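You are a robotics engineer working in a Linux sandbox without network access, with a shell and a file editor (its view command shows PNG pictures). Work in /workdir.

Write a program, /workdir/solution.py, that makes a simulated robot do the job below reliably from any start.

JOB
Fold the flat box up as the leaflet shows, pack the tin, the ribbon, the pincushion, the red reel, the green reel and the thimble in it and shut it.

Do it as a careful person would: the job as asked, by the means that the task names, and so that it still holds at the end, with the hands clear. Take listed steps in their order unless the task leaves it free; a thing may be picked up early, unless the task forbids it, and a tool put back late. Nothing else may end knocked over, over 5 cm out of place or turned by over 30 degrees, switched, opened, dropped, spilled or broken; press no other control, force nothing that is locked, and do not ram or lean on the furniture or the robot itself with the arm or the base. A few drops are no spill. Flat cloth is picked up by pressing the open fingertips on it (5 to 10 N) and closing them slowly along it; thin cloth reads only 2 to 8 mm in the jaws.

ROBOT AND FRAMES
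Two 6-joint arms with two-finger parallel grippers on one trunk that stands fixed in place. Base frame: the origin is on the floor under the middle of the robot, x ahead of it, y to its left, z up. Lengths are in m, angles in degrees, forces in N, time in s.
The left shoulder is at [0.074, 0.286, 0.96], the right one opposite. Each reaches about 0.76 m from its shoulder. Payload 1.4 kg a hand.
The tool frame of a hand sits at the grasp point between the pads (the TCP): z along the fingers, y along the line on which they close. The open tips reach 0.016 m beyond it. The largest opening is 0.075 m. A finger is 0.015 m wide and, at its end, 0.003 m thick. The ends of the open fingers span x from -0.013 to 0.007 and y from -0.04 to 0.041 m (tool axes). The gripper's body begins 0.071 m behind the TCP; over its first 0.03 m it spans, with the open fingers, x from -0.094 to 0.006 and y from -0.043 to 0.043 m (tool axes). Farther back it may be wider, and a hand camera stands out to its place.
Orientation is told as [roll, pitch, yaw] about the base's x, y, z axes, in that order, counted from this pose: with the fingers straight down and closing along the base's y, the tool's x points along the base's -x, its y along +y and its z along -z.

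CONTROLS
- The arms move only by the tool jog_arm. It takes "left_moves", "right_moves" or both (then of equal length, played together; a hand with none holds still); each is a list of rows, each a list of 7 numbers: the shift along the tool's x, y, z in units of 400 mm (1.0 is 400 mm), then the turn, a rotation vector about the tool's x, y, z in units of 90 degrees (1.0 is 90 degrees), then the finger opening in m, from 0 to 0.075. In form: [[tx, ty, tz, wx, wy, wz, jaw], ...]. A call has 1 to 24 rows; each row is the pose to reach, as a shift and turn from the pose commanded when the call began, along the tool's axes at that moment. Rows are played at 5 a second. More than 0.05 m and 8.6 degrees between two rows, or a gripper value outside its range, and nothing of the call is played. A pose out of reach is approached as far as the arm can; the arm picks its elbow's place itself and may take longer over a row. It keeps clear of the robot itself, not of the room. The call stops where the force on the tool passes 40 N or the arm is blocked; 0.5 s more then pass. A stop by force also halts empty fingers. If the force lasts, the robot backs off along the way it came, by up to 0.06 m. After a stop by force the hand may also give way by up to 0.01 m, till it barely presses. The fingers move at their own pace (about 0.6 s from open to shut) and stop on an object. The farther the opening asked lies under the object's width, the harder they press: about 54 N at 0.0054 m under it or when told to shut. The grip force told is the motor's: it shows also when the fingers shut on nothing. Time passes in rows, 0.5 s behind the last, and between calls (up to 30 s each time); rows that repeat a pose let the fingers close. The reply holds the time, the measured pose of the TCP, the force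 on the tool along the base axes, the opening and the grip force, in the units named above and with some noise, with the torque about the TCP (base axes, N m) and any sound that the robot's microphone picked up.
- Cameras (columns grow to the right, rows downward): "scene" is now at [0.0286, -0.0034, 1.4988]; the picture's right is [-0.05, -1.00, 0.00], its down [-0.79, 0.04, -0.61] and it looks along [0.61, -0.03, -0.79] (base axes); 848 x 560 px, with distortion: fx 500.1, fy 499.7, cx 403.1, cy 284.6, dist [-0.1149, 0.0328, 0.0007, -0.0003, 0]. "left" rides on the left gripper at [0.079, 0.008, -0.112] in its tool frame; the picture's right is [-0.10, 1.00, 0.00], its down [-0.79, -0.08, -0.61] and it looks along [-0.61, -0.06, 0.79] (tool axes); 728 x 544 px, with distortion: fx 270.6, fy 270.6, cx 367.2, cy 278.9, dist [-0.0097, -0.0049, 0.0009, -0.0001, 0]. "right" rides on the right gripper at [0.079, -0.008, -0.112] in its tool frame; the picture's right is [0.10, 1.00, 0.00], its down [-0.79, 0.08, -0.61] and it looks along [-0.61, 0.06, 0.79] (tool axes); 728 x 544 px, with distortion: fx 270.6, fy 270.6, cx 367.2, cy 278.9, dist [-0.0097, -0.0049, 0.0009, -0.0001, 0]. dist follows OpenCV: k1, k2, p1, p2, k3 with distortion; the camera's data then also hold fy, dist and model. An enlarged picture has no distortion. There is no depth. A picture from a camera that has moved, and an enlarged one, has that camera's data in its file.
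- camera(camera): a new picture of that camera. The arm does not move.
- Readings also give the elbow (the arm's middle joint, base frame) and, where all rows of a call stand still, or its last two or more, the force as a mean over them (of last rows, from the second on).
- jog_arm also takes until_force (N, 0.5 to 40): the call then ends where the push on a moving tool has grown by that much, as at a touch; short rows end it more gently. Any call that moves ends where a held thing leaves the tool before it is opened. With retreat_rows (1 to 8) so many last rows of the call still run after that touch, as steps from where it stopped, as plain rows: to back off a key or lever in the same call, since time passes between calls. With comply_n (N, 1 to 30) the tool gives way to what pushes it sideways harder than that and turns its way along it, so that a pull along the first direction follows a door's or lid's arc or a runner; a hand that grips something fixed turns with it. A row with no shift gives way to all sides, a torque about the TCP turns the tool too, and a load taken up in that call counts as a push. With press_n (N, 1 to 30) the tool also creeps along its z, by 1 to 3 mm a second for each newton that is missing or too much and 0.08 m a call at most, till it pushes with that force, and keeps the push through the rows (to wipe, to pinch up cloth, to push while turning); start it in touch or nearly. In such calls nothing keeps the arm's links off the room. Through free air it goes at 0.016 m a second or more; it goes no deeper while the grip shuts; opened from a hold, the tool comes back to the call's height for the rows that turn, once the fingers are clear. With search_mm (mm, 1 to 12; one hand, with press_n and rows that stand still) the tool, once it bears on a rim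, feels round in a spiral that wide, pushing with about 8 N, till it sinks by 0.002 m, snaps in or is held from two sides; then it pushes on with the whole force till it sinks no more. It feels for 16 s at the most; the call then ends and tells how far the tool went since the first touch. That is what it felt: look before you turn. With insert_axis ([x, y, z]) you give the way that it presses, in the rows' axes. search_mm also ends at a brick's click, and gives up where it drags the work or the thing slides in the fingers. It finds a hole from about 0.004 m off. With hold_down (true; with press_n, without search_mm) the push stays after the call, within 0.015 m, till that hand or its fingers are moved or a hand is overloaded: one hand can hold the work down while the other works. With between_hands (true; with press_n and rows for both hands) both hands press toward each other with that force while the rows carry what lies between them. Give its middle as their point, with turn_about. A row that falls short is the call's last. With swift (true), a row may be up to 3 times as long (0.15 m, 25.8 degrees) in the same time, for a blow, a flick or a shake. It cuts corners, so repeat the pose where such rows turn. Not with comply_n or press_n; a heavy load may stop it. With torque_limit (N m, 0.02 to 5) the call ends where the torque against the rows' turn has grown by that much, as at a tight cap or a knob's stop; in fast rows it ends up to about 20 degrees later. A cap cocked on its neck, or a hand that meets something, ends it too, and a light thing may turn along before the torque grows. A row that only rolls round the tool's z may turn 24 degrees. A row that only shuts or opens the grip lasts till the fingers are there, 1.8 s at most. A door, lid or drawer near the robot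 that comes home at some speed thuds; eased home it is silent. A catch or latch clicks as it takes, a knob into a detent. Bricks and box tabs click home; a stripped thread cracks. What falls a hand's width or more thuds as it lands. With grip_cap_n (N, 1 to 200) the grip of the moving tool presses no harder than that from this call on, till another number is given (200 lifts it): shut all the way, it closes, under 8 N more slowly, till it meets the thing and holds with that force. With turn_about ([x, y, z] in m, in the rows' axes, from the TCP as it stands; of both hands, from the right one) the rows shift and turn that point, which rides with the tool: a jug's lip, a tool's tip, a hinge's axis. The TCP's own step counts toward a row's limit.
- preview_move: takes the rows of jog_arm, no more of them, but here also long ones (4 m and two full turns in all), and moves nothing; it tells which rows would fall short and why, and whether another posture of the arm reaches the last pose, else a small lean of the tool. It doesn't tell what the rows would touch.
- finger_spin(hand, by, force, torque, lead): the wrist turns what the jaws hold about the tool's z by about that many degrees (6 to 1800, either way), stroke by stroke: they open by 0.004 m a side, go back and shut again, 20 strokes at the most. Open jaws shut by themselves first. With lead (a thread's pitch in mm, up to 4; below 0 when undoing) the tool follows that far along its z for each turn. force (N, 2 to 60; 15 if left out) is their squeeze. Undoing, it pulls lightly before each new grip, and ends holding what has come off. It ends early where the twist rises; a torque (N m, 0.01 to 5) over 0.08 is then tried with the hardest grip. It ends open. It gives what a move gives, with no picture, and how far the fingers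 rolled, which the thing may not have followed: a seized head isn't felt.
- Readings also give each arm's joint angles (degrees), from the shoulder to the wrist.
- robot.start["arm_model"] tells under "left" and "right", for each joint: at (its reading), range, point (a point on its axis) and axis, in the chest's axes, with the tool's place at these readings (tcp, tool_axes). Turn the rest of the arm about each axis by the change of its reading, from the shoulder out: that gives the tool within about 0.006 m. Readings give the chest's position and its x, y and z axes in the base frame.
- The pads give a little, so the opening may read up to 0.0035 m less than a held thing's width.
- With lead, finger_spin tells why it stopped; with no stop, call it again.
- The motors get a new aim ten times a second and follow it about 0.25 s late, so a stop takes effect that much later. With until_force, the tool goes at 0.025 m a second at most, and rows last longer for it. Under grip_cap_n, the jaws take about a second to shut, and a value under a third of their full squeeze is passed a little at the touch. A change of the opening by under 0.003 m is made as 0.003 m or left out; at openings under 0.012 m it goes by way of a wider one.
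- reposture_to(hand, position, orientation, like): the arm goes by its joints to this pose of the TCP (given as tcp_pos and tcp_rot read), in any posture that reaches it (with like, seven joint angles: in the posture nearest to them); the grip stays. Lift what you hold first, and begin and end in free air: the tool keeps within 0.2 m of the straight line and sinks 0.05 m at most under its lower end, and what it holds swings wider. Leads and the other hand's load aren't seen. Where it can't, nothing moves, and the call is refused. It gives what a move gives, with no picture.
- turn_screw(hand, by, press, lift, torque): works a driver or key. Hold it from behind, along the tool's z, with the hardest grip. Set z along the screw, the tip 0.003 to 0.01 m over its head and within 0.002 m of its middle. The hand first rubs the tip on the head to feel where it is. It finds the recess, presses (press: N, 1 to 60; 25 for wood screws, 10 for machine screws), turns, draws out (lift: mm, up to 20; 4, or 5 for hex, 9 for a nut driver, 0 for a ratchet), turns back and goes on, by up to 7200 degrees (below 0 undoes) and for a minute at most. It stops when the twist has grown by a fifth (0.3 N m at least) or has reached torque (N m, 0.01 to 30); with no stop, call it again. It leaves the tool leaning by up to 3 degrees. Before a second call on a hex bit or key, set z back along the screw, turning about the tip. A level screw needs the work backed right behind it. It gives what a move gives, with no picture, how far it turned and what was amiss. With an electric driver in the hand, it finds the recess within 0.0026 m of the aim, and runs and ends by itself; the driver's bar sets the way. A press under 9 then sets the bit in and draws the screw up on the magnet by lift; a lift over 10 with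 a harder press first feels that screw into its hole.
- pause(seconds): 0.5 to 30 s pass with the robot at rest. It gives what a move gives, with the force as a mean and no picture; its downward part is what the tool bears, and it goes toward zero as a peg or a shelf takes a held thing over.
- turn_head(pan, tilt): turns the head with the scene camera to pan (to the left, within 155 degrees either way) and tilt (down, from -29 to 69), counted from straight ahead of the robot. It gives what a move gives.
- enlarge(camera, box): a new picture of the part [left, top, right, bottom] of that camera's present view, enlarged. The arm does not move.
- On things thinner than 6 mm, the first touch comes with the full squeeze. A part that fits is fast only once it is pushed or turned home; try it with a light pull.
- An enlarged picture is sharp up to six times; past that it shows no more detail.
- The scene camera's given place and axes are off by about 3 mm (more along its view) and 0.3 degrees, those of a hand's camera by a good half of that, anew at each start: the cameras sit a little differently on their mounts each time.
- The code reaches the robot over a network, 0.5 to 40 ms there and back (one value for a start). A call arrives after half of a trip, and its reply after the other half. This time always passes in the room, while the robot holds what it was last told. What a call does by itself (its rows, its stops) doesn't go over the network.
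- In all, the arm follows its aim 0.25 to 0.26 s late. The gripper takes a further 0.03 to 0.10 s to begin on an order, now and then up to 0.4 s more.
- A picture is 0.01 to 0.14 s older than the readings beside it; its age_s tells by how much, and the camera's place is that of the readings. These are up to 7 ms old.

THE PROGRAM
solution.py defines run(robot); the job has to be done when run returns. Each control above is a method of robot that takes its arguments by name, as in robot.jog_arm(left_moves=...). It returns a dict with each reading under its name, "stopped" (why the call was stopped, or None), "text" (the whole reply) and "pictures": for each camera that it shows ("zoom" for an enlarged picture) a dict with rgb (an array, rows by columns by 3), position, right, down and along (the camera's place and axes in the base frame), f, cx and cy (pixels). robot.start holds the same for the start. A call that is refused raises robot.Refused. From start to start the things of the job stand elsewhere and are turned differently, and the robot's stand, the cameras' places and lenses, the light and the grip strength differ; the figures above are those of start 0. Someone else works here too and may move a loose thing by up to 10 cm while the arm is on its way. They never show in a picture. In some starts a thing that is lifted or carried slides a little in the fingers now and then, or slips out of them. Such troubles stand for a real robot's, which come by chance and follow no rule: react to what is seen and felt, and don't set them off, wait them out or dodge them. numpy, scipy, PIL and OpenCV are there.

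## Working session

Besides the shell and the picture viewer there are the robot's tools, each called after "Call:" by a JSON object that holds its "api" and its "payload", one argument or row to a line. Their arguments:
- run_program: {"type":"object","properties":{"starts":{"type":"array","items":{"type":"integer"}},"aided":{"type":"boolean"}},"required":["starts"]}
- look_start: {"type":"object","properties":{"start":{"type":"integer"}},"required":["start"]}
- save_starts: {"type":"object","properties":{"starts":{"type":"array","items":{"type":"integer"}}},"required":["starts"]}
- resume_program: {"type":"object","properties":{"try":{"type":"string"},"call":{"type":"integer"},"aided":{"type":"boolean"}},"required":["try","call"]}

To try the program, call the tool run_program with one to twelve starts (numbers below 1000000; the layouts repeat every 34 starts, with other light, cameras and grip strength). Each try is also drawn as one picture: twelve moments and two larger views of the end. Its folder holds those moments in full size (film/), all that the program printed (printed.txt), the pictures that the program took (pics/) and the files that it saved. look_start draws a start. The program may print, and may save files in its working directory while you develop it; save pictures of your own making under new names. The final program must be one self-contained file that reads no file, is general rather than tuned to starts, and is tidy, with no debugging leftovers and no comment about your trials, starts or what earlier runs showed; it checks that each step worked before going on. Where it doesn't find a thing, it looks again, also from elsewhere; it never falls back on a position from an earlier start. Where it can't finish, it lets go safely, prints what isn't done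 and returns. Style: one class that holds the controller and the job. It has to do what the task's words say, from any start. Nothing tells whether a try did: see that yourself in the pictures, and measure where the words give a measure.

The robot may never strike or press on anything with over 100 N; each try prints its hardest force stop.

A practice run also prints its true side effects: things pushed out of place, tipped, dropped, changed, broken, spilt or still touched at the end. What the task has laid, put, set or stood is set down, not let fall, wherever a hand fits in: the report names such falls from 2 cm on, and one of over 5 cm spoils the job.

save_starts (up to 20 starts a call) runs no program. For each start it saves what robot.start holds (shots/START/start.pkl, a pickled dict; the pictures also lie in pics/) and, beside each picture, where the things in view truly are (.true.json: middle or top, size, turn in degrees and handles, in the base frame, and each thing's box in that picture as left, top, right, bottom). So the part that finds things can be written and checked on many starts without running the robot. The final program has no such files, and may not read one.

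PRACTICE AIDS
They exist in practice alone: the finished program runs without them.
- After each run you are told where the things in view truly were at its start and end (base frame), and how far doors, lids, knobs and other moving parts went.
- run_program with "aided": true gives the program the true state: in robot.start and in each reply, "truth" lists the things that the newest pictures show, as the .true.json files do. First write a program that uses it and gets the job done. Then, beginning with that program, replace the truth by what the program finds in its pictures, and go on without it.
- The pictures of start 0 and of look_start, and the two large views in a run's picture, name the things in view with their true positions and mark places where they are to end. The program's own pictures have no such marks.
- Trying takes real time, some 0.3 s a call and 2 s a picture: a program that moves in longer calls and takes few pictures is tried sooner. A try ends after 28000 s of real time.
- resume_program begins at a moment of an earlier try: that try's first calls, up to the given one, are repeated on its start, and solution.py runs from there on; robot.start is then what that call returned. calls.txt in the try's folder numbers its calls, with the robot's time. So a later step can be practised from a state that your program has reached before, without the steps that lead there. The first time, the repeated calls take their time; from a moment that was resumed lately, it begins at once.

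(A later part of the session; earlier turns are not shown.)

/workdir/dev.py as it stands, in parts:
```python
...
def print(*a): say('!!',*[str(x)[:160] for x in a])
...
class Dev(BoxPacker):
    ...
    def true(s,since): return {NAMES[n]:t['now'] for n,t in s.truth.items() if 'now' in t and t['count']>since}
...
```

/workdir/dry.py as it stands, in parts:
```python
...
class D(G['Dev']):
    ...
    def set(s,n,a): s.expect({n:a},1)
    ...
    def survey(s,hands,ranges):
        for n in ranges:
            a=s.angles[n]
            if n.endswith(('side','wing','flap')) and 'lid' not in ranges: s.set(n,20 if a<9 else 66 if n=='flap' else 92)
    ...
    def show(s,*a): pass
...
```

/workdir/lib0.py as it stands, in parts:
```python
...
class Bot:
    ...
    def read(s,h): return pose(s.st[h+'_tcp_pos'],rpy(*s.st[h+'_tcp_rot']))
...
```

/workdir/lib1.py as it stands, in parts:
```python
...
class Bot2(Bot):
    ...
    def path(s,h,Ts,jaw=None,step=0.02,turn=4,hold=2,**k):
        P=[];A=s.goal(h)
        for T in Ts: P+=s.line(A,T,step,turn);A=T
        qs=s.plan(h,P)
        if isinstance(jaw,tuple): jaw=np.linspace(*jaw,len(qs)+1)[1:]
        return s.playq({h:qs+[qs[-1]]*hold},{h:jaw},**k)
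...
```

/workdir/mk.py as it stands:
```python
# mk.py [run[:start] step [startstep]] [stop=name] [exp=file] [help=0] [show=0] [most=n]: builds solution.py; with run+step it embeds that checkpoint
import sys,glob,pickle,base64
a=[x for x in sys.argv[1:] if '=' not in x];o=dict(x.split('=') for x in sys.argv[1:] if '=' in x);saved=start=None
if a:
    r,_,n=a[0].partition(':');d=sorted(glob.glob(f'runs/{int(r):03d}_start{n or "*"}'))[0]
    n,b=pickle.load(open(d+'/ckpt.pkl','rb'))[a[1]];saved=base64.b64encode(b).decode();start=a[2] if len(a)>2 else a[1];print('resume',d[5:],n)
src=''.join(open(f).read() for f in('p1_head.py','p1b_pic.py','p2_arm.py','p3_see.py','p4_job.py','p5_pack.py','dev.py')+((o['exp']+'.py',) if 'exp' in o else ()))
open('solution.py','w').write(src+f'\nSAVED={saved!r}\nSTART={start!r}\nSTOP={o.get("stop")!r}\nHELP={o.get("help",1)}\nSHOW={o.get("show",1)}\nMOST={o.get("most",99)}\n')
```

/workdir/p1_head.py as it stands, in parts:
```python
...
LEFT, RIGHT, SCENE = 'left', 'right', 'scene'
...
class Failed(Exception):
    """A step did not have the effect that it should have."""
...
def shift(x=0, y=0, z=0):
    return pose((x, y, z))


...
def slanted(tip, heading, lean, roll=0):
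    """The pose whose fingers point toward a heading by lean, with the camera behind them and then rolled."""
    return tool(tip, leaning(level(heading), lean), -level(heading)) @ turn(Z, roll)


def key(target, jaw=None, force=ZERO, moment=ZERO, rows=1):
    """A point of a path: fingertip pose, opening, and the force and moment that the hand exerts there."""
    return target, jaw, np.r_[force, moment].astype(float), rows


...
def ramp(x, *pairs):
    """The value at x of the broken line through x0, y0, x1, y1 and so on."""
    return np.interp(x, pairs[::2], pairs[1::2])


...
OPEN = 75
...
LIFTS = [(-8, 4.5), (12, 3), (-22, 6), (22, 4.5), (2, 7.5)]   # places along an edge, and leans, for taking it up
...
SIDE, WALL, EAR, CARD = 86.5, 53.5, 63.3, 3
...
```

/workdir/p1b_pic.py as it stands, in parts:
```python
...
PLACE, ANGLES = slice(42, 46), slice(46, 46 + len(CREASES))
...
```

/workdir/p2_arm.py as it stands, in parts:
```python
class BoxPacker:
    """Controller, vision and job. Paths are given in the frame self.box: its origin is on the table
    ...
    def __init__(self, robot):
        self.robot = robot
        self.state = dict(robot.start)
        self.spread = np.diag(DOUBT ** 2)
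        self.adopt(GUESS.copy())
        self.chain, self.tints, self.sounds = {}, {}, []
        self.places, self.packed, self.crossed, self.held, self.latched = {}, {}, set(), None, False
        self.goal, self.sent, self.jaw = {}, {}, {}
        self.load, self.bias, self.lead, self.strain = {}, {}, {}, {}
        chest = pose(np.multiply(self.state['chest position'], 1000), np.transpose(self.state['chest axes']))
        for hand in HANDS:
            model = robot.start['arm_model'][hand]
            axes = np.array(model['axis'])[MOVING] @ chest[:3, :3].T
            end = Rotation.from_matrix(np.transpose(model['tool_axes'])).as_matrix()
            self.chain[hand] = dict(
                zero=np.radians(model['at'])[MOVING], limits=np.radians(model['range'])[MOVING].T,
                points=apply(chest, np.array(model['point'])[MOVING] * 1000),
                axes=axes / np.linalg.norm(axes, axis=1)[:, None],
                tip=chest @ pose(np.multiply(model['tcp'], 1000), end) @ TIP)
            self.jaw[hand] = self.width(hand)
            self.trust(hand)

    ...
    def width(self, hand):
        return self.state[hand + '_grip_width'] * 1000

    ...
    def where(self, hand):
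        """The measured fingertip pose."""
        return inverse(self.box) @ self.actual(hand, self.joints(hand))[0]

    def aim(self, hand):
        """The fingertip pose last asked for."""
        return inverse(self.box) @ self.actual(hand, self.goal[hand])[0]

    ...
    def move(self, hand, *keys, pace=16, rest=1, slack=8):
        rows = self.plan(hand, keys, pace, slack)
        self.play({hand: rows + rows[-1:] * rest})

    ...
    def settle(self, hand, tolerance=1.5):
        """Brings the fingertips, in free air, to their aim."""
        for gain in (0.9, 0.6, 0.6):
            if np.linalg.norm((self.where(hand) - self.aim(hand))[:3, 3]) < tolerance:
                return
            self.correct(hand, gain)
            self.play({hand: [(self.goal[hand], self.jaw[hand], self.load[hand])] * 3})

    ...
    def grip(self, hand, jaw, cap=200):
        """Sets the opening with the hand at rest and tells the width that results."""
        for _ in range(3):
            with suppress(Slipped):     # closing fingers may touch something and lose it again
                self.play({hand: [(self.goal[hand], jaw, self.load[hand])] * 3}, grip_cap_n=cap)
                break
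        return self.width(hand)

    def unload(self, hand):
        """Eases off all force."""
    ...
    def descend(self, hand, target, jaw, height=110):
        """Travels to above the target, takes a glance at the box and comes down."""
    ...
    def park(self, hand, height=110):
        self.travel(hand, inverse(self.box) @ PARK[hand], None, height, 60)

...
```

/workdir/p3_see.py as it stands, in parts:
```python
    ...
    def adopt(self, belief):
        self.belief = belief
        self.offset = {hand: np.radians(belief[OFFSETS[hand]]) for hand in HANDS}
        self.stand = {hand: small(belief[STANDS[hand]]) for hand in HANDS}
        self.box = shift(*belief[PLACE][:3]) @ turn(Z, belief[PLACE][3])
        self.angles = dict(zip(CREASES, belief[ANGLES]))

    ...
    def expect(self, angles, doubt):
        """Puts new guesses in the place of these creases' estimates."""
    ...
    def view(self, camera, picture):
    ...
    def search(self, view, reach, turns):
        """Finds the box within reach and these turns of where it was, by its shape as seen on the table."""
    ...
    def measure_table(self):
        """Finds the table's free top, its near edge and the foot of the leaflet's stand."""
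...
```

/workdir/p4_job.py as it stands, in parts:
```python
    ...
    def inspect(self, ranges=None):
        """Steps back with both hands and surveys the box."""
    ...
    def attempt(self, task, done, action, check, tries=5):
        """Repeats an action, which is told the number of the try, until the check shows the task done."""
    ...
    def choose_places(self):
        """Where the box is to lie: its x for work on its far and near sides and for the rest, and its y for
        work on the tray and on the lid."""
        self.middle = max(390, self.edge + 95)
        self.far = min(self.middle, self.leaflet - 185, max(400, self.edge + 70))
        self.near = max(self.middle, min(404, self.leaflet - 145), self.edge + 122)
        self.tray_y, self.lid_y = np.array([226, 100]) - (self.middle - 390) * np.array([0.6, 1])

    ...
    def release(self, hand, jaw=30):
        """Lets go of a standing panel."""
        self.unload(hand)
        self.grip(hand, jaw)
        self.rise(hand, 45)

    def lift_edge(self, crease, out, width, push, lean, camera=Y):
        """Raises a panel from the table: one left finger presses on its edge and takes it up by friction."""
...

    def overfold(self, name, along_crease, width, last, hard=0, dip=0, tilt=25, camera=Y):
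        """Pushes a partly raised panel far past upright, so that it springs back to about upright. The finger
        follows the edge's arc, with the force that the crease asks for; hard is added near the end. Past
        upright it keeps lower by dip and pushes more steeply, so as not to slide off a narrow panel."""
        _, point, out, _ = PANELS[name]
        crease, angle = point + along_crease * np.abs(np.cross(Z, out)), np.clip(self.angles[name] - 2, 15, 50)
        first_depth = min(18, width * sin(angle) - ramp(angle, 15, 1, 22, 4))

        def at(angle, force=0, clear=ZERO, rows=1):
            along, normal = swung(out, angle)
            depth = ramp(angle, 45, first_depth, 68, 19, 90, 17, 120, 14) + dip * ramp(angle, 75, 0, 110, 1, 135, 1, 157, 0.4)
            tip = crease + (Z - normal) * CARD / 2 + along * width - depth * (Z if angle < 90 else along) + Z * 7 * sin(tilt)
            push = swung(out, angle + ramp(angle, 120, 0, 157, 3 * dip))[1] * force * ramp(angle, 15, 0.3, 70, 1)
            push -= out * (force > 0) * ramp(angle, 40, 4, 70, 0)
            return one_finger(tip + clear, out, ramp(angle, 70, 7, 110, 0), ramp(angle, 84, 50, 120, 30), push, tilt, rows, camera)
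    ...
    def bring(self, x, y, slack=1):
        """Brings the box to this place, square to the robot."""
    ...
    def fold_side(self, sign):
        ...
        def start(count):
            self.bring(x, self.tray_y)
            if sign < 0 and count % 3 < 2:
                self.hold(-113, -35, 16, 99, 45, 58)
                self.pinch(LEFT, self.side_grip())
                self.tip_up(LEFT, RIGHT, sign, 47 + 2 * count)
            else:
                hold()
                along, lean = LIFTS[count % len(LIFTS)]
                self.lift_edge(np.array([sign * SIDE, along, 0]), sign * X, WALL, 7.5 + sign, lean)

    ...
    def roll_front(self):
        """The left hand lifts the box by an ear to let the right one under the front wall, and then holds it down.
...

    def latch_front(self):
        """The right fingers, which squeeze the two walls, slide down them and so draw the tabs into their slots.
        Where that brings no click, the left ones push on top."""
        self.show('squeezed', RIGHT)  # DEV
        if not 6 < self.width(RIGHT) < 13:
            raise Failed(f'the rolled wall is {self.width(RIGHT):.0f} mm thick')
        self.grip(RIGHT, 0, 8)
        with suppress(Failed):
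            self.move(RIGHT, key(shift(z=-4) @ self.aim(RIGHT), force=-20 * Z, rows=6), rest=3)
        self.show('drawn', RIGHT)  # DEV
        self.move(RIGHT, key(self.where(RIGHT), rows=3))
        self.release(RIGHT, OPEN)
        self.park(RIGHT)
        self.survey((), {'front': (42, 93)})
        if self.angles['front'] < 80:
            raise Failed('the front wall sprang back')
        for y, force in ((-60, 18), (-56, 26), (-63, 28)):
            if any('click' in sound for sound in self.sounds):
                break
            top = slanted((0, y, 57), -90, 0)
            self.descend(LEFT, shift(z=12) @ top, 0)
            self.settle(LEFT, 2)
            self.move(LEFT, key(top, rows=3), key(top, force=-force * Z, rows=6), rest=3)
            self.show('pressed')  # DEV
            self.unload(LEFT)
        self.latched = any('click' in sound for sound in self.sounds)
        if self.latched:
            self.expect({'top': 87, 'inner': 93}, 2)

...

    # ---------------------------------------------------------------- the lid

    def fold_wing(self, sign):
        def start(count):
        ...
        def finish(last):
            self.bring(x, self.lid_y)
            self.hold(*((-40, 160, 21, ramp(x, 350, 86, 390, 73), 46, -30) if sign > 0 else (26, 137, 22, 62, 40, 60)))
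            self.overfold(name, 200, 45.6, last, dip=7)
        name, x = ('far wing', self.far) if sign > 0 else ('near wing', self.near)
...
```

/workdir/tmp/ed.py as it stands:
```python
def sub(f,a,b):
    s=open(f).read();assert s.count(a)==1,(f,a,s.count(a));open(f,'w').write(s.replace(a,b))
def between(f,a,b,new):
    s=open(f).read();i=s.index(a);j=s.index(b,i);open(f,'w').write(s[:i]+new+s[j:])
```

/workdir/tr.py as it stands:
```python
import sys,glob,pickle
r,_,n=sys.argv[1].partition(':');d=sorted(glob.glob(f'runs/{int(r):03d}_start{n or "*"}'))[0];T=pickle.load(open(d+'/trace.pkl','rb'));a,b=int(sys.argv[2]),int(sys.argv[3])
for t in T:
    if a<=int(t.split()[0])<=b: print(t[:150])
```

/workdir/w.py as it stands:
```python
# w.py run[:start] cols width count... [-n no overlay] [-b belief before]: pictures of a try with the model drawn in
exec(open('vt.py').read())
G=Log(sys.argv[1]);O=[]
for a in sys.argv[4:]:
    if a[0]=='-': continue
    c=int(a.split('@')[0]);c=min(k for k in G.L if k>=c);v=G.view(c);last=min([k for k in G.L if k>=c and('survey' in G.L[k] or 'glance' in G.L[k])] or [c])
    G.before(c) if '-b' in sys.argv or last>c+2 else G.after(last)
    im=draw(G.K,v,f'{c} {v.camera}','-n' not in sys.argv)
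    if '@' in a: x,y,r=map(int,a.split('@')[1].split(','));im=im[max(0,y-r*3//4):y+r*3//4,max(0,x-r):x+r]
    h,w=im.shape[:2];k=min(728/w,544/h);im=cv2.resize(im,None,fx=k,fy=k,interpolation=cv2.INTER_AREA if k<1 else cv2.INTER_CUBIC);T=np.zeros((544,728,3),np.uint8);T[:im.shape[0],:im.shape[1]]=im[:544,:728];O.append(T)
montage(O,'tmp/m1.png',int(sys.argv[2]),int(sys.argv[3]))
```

```bash
cd /workdir && for d in runs/074_start* runs/070_start7[0456]; do echo -n "${d:5} "; grep -m1 edge $d/dev.txt | cut -c1-42 | tr '\n' ' '; sed -n '/^# near/,/^# ears/p' $d/dev.txt | grep -m1 -A1 tipped | cut -c7-112 | sed 's/off.*ns=/ns=/;s/nbe.*//' | tr '\n' ' '; echo; done; python3 tr.py 74:81 283 318 | cut -c1-130; python3 w.py 74:81 3 520 312 396 551
```

```text
074_start77   edge 198 leaflet 595 far 390 near 404 [   tipped l(13,23,147.3) e(2,3,-1) w2.0 f(8,-4,-4) bac=12 fs=91 ns=44 box(-29,4,65 y1 t45) S (405,237,-0.6) ns=22/nan  
074_start78   edge 198 leaflet 610 far 390 near 404 [-  tipped l(12,24,146.9) e(-0,4,-2) w2.2 f(7,0,-4) bac=12 ns=44 fs=91 box(-28,5,65 y1 t46) S (396,232,2.3) ns=22/nan  
074_start79   edge 238 leaflet 685 far 390 near 404 [-  tipped l(12,25,147.0) e(1,5,-1) w2.2 f(8,-3,-5) ns=44 bac=13 fs=90 box(-29,6,65 y1 t46) S (410,238,-2.9) ns=22/nan  
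074_start80   edge 198 leaflet 625 far 390 near 404 [   tipped l(12,25,146.6) e(1,5,-2) w2.3 f(8,-1,-4) bac=14 ns=45 fs=90 box(-28,7,64 y2 t46) S (402,228,2.2) ns=22/nan  
074_start81   edge 288 leaflet 755 far 390 near 410 [   tipped l(7,47,134.5) e(-4,27,-14) w2.2 f(10,5,-7) fbe=2 fs=100 nfe=14 box(-52,-13,65 y2 t36) S (407,182,2.2) ns=-7/nan  
074_start84   edge 238 leaflet 695 far 390 near 404 [   tipped l(13,24,147.7) e(1,4,-1) w2.0 f(8,-0,-3) bac=11 ns=39 fs=92 box(-27,5,68 y2 t45) S (409,229,-0.1) ns=20/nan  
074_start85   edge 203 leaflet 615 far 390 near 404 [   tipped l(13,24,146.0) e(1,4,-3) w2.0 f(8,-0,-4) bac=13 fs=91 ns=45 box(-29,5,64 y2 t45) S (409,228,-0.2) ns=22/nan  
074_start86   edge 243 leaflet 710 far 390 near 404 [   tipped l(13,23,147.9) e(1,3,-1) w2.0 f(6,-1,-3) bac=13 fs=91 ns=42 box(-30,4,66 y2 t46) S (394,225,0.7) ns=22/nan  
070_start70   edge 243 leaflet 655 far 390 near 404 [-  tipped l(13,24,147.0) e(2,4,-1) w2.0 f(8,-3,-3) ns=44 bac=13 fs=91 box(-28,5,65 y1 t45) S (401,243,-2.0) ns=22/nan  
070_start74   edge 238 leaflet 620 far 390 near 404 [-  tipped l(12,25,147.6) e(1,5,-1) w2.0 f(7,-0,-4) bac=13 ns=43 fs=90 box(-30,6,66 y2 t46) S (403,234,1.2) ns=21/nan  
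070_start75   edge 198 leaflet 635 far 390 near 404 [-  tipped l(12,24,147.6) e(1,4,-1) w2.1 f(7,-0,-4) bac=13 ns=44 fs=91 box(-30,6,65 y2 t46) S (411,231,0.0) ns=22/nan  
070_start76   edge 198 leaflet 665 far 390 near 404 [-  tipped l(12,25,147.4) e(0,5,-1) w2.1 f(8,-2,-4) bac=14 ns=45 fs=90 box(-31,5,65 y2 t46) S (403,235,0.5) ns=23/nan  
283 j r(-113,-37,107.8) e(-0,-2,-2) w0.0 f(0,0,1) q[54 44 82 18 58 17]
285 j r(-115,-38,80.6) e(-2,-3,-4) w0.0 f(0,-0,1) q[54 46 84 14 58 17]
288 j r(-112,-38,18.0) e(1,-3,-3) w0.0 f(0,-1,2) q[55 54 86 3 58 18]
290 j r(-114,-37,18.2) e(-1,-2,-3) w0.0 f(-3,-5,2) q[55 54 86 3 58 18]
292 j r(-111,-33,22.9) e(2,2,2) w0.0 f(-3,-5,2) q[55 54 85 4 58 18]
294 j r(-111,-33,22.8) e(2,2,2) w0.0 f(-1,-2,1) q[55 54 85 3 58 18]
296 j r(-128,-41,-0.8) e(-15,-6,-8) w0.0 f(-1,-0,18) q[55 56 85 4 57 18]
298 j l(89,28,86.3) e(1,8,1) w49.9 f(-1,3,2) q[ -1 36 90 49 62 -86]
300 j l(90,27,60.4) e(2,7,0) w49.9 f(0,3,3) q[ -1 38 93 44 63 -86]
303 j l(87,22,27.0) e(-1,2,-3) w49.9 f(2,1,2) q[ 0 42 95 39 62 -86]
305 j l(87,20,27.9) e(-1,0,-2) w49.9 f(-1,1,1) q[ 0 42 95 39 61 -86]
307 j l(78,19,27.7) e(-10,-1,-2) w2.9 f(-2,2,1) q[ 0 42 95 40 61 -86]
309 j l(7,47,134.4) e(-3,27,-14) w2.4 f(10,5,-7) q[ 3 -14 157 -12 73 -85]
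311 j l(7,47,134.5) e(-4,27,-14) w2.2 f(10,5,-7) q[ 3 -14 157 -12 73 -85]
314 j l(30,38,115.1) e(-6,18,-13) w2.4 f(-3,3,-2) q[ 2 -1 145 -2 70 -85]
316 j r(-137,-37,28.6) e(-3,-2,-4) w0.0 f(3,4,-3) q[57 50 90 3 59 19]
318 j l(89,18,31.6) e(1,-2,2) w2.2 f(-5,-0,0) q[ 0 42 94 40 61 -86]
```

View /workdir/tmp/m1.png

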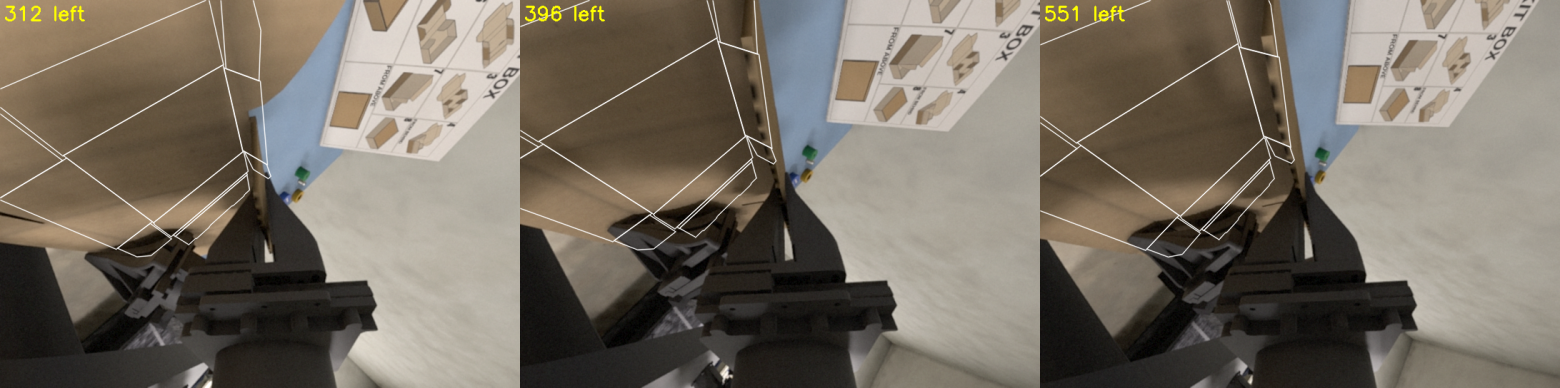

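```bash
cd /workdir && cat > tmp/hold.py <<'E'
import pickle,glob,re
for d in sorted(glob.glob('runs/074_start*')+glob.glob('runs/070_start*')):
    ck=pickle.load(open(d+'/ckpt.pkl','rb'));T=pickle.load(open(d+'/trace.pkl','rb'))
    out=[]
    for l in T:
        n=int(l.split()[0])
        if ck['near'][0]<n<ck.get('ears',(1e9,))[0]:
            m=re.search(r' r\((-1\d\d),(-\d+),(-?[\d.]+)\) e(\S+) w0.0 f(\S+)',l)
            if m and float(m[3])<14: out.append(' '.join(m.groups()))
    print(d[5:],out[:3])
E
python3 tmp/hold.py; cat > tmp/edges.py <<'E'
import pickle,json,numpy as np,sys
src=''.join(open(f).read() for f in('p1_head.py','p1b_pic.py','p2_arm.py','p3_see.py'));exec(src)
import glob
class R: pass
for n in sorted(int(d.split('/')[1]) for d in glob.glob('shots/*')):
    r=R();r.start=pickle.load(open(f'shots/{n}/start.pkl','rb'));B=BoxPacker(r);B.overview=B.view(SCENE,r.start['pictures']['scene'])
    t={t['name']:t for t in json.load(open(f'shots/{n}/pics/000_scene.true.json'))['things']}['flat box'];B.belief[PLACE]=t['centre'][0]*1000,t['centre'][1]*1000,740,t['yaw'];B.adopt(B.belief)
    B.measure_table();print(n,'%.0f/%.0f'%(B.edge,B.leaflet),end='  ')
E
python3 tmp/edges.py; for d in runs/06[6-9]_start* runs/070_start*; do grep -h -m1 edge $d/dev.txt | cut -c1-23 | tr '\n' ' '; echo -n "${d:14};"; done
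```

```text
070_start70 ['-118 -40 4.6 (-5,-5,-3) (-1,-0,20)']
070_start73 ['-115 -38 4.9 (-2,-3,-2) (1,1,18)']
070_start74 ['-116 -42 4.3 (-3,-7,-3) (-1,-3,21)']
070_start75 ['-116 -39 4.6 (-3,-4,-3) (0,-1,20)']
070_start76 ['-118 -38 4.1 (-5,-3,-3) (-1,-4,19)']
070_start83 ['-119 -38 5.7 (-6,-3,-2) (-0,-0,19)']
074_start77 ['-117 -37 5.2 (-4,-2,-2) (-0,0,19)']
074_start78 ['-115 -41 4.7 (-2,-6,-3) (-1,-4,21)']
074_start79 ['-115 -41 5.0 (-2,-6,-2) (-2,-5,20)']
074_start80 ['-116 -40 5.2 (-3,-5,-2) (-0,-5,21)']
074_start81 ['-128 -41 -0.8 (-15,-6,-8) (-1,-0,18)', '-118 -37 4.0 (-5,-2,-3) (-0,0,20)', '-118 -38 4.2 (-5,-3,-3) (-1,-3,20)']
074_start84 ['-119 -41 5.0 (-6,-6,-2) (-0,-2,19)']
074_start85 ['-112 -40 2.4 (1,-5,-5) (0,-0,19)']
074_start86 ['-116 -39 4.6 (-3,-4,-3) (1,0,17)']
0 333/535  1 243/620  2 243/575  3 243/560  4 198/407  5 198/610  6 248/527  7 203/530  8 193/442  9 208/425  10 203/535  11 238/595  12 198/550  13 288/645  14 198/407  15 243/522  16 238/615  17 203/535  18 243/445  19 243/500  34 338/540  35 243/530  36 238/615  37 238/620  38 198/492  39 198/615  40 238/509  41 198/490  42 203/405  43 203/480  44 203/555  45 238/620  46 203/540  47 288/650  48 203/495  49 243/545  50 243/660  51 203/550  52 243/552  53 243/505    edge 198 leaflet 602  14;  edge 243 leaflet 715  3;  edge 338 leaflet 785  34;  edge 198 leaflet 530  4;4;  edge 333 leaflet 777  68;  edge 243 leaflet 655  70;  edge 243 leaflet 715  71;  edge 198 leaflet 535  72;  edge 198 leaflet 605  82;  edge 243 leaflet 610  83;  edge 243 leaflet 685  69;  edge 198 leaflet 535  72;  edge 198 leaflet 640  73;  edge 243 leaflet 610  83;  edge 243 leaflet 655  70;  edge 198 leaflet 640  73;  edge 238 leaflet 620  74;  edge 198 leaflet 635  75;  edge 198 leaflet 665  76;  edge 243 leaflet 610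  83;
```

```bash
cd /workdir && cat > tmp/e1.py <<'E'
import sys;sys.path.insert(0,'tmp')
from ed import *
f='p4_job.py'
sub(f,'hard=0, dip=0, tilt=25','hard=0, steep=0, tilt=25')
sub(f,'''Past
        upright it keeps lower by dip and pushes more steeply, so as not to slide off a narrow panel."""''','''There the
        push turns downward by steep, so as not to slide off a narrow panel."""''')
sub(f,''' + dip * ramp(angle, 75, 0, 110, 1, 135, 1, 157, 0.4)
''','''
''')
sub(f,'ramp(angle, 120, 0, 157, 3 * dip)','ramp(angle, 135, 0, 157, steep)')
sub(f,'last, dip=7)','last, steep=21)')
sub(f,'self.edge + 122)','self.edge + 144)')
sub(f,'''                along, lean = LIFTS[count % len(LIFTS)]
                self.lift_edge(np.array([sign * SIDE''','''                along, lean = LIFTS[count % len(LIFTS) if sign > 0 else count // 3]
                self.lift_edge(np.array([sign * SIDE''')
between(f,'    def latch_front','    # ---------------------------------------------------------------- the lid','''    def clicked(self):
        return any('click' in sound for sound in self.sounds)

    def latch_front(self):
        """The right fingers, which squeeze the two walls, slide down them and so draw the tabs into their slots.
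        Then the left ones push them home from the top."""
        self.show('squeezed', RIGHT)  # DEV
        if not 6 < self.width(RIGHT) < 13:
            raise Failed(f'the rolled wall is {self.width(RIGHT):.0f} mm thick')
        self.grip(RIGHT, 0, 8)
        with suppress(Failed):
            self.move(RIGHT, key(shift(z=-4) @ self.aim(RIGHT), force=-20 * Z, rows=6), rest=3)
            self.show('drawn', RIGHT)  # DEV
            self.move(RIGHT, key(self.where(RIGHT), rows=3))
        self.release(RIGHT, OPEN)
        self.park(RIGHT)
        self.survey((), {'front': (42, 93)})
        if self.angles['front'] < 80:
            raise Failed('the front wall sprang back')
        for y, force in ((-60, 18), (-56, 26), (-63, 28)):
            top = slanted((0, y, 57), -90, 0)
            self.descend(LEFT, shift(z=12) @ top, 0)
            self.settle(LEFT, 2)
            self.move(LEFT, key(top, rows=3), key(top, force=-force * Z, rows=6), rest=3)
            self.show('pressed')  # DEV
            self.unload(LEFT)
            if self.clicked():
                return self.expect({'top': 87, 'inner': 93}, 2)

    def fold_front(self):
        def action(count):
            self.bring(self.middle, self.tray_y)
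            if self.angles['front'] > 80:
                self.descend(RIGHT, slanted((-25, -60, 22), 0, 38), 44, 85)
                self.grip(RIGHT, 0)
            else:
                self.roll_front()
            self.latch_front()

        def check():
            self.inspect({'front': (0, 100)} if self.clicked() else {'front': (0, 100), 'top': (0, 100), 'inner': (0, 110)})
        self.sounds.clear()
        self.attempt('folding the front wall', lambda: self.clicked() and self.angles['front'] > 80, action, check, 4)

''')
sub('p2_arm.py',"self.held, self.latched = {}, {}, set(), None, False","self.held = {}, {}, set(), None")
E
python3 tmp/e1.py; grep -n latched p*.py; python3 mk.py help=0 most=6; (python3 dry.py 0 edge=338 leaflet=780 -q | tail -8 >tmp/a.txt &  python3 dry.py 13 edge=288 leaflet=750 -q | tail -8 > tmp/b.txt; wait); cat tmp/a.txt tmp/b.txt; grep -h heard runs/07[04]_start*/dev.txt | awk '{$NF="";print}' | sort | uniq -c
```

```text
  pack   !! low 0@908r:pick<stow
  shut   !! card -34@1016l:together<both
end done gr1 | 0 troubles, 1046 calls 36 s
  ears   !! hands 17@420:succeeds<fold_ear
  front  !! cplate -3@488r28[174 132 783]:latch_front<succeeds
  shut   !! card -33@1106l:together<both
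end done rib1 gr1 thi1 | 0 troubles, 1136 calls 47 s
     12 heard click, click 
      1 heard thud, thud 
```

```bash
cd /workdir && grep -B4 -A3 thud runs/07[04]_start*/dev.txt | cut -c1-170
```

```text
runs/070_start73/dev.txt-   574 up r(-43,-80,87.5) e(2,11,10) w44.8 f(-4,-5,0) fro=90 top=7 inn=6 box(-5,-0,3 y2 t1)
runs/070_start73/dev.txt-   579 over r(-44,-56,42.8) e(1,-5,-5) w64.4 f(-4,-4,6) fro=90 top=70 inn=20 box(-5,-0,1 y2 t0)
runs/070_start73/dev.txt-   596 down r(-40,-59,19.7) e(5,3,1) w50.4 f(4,10,-2) fro=87 top=90 inn=40 ffe=89 box(6,-15,6 y0 t2)
runs/070_start73/dev.txt-   601 squeezed r(-43,-64,16.2) e(2,-2,-3) w8.4 f(-1,-1,-0) top=70 inn=110 ffe=90 box(5,1,4 y-1 t0)
runs/070_start73/dev.txt:   heard thud, thud 611
runs/070_start73/dev.txt-!! folding the front wall: the box is not where it was
runs/070_start73/dev.txt-!! folding the front wall: the box is not in the picture
runs/070_start73/dev.txt-!! folding the front wall: the box is not in the picture
```

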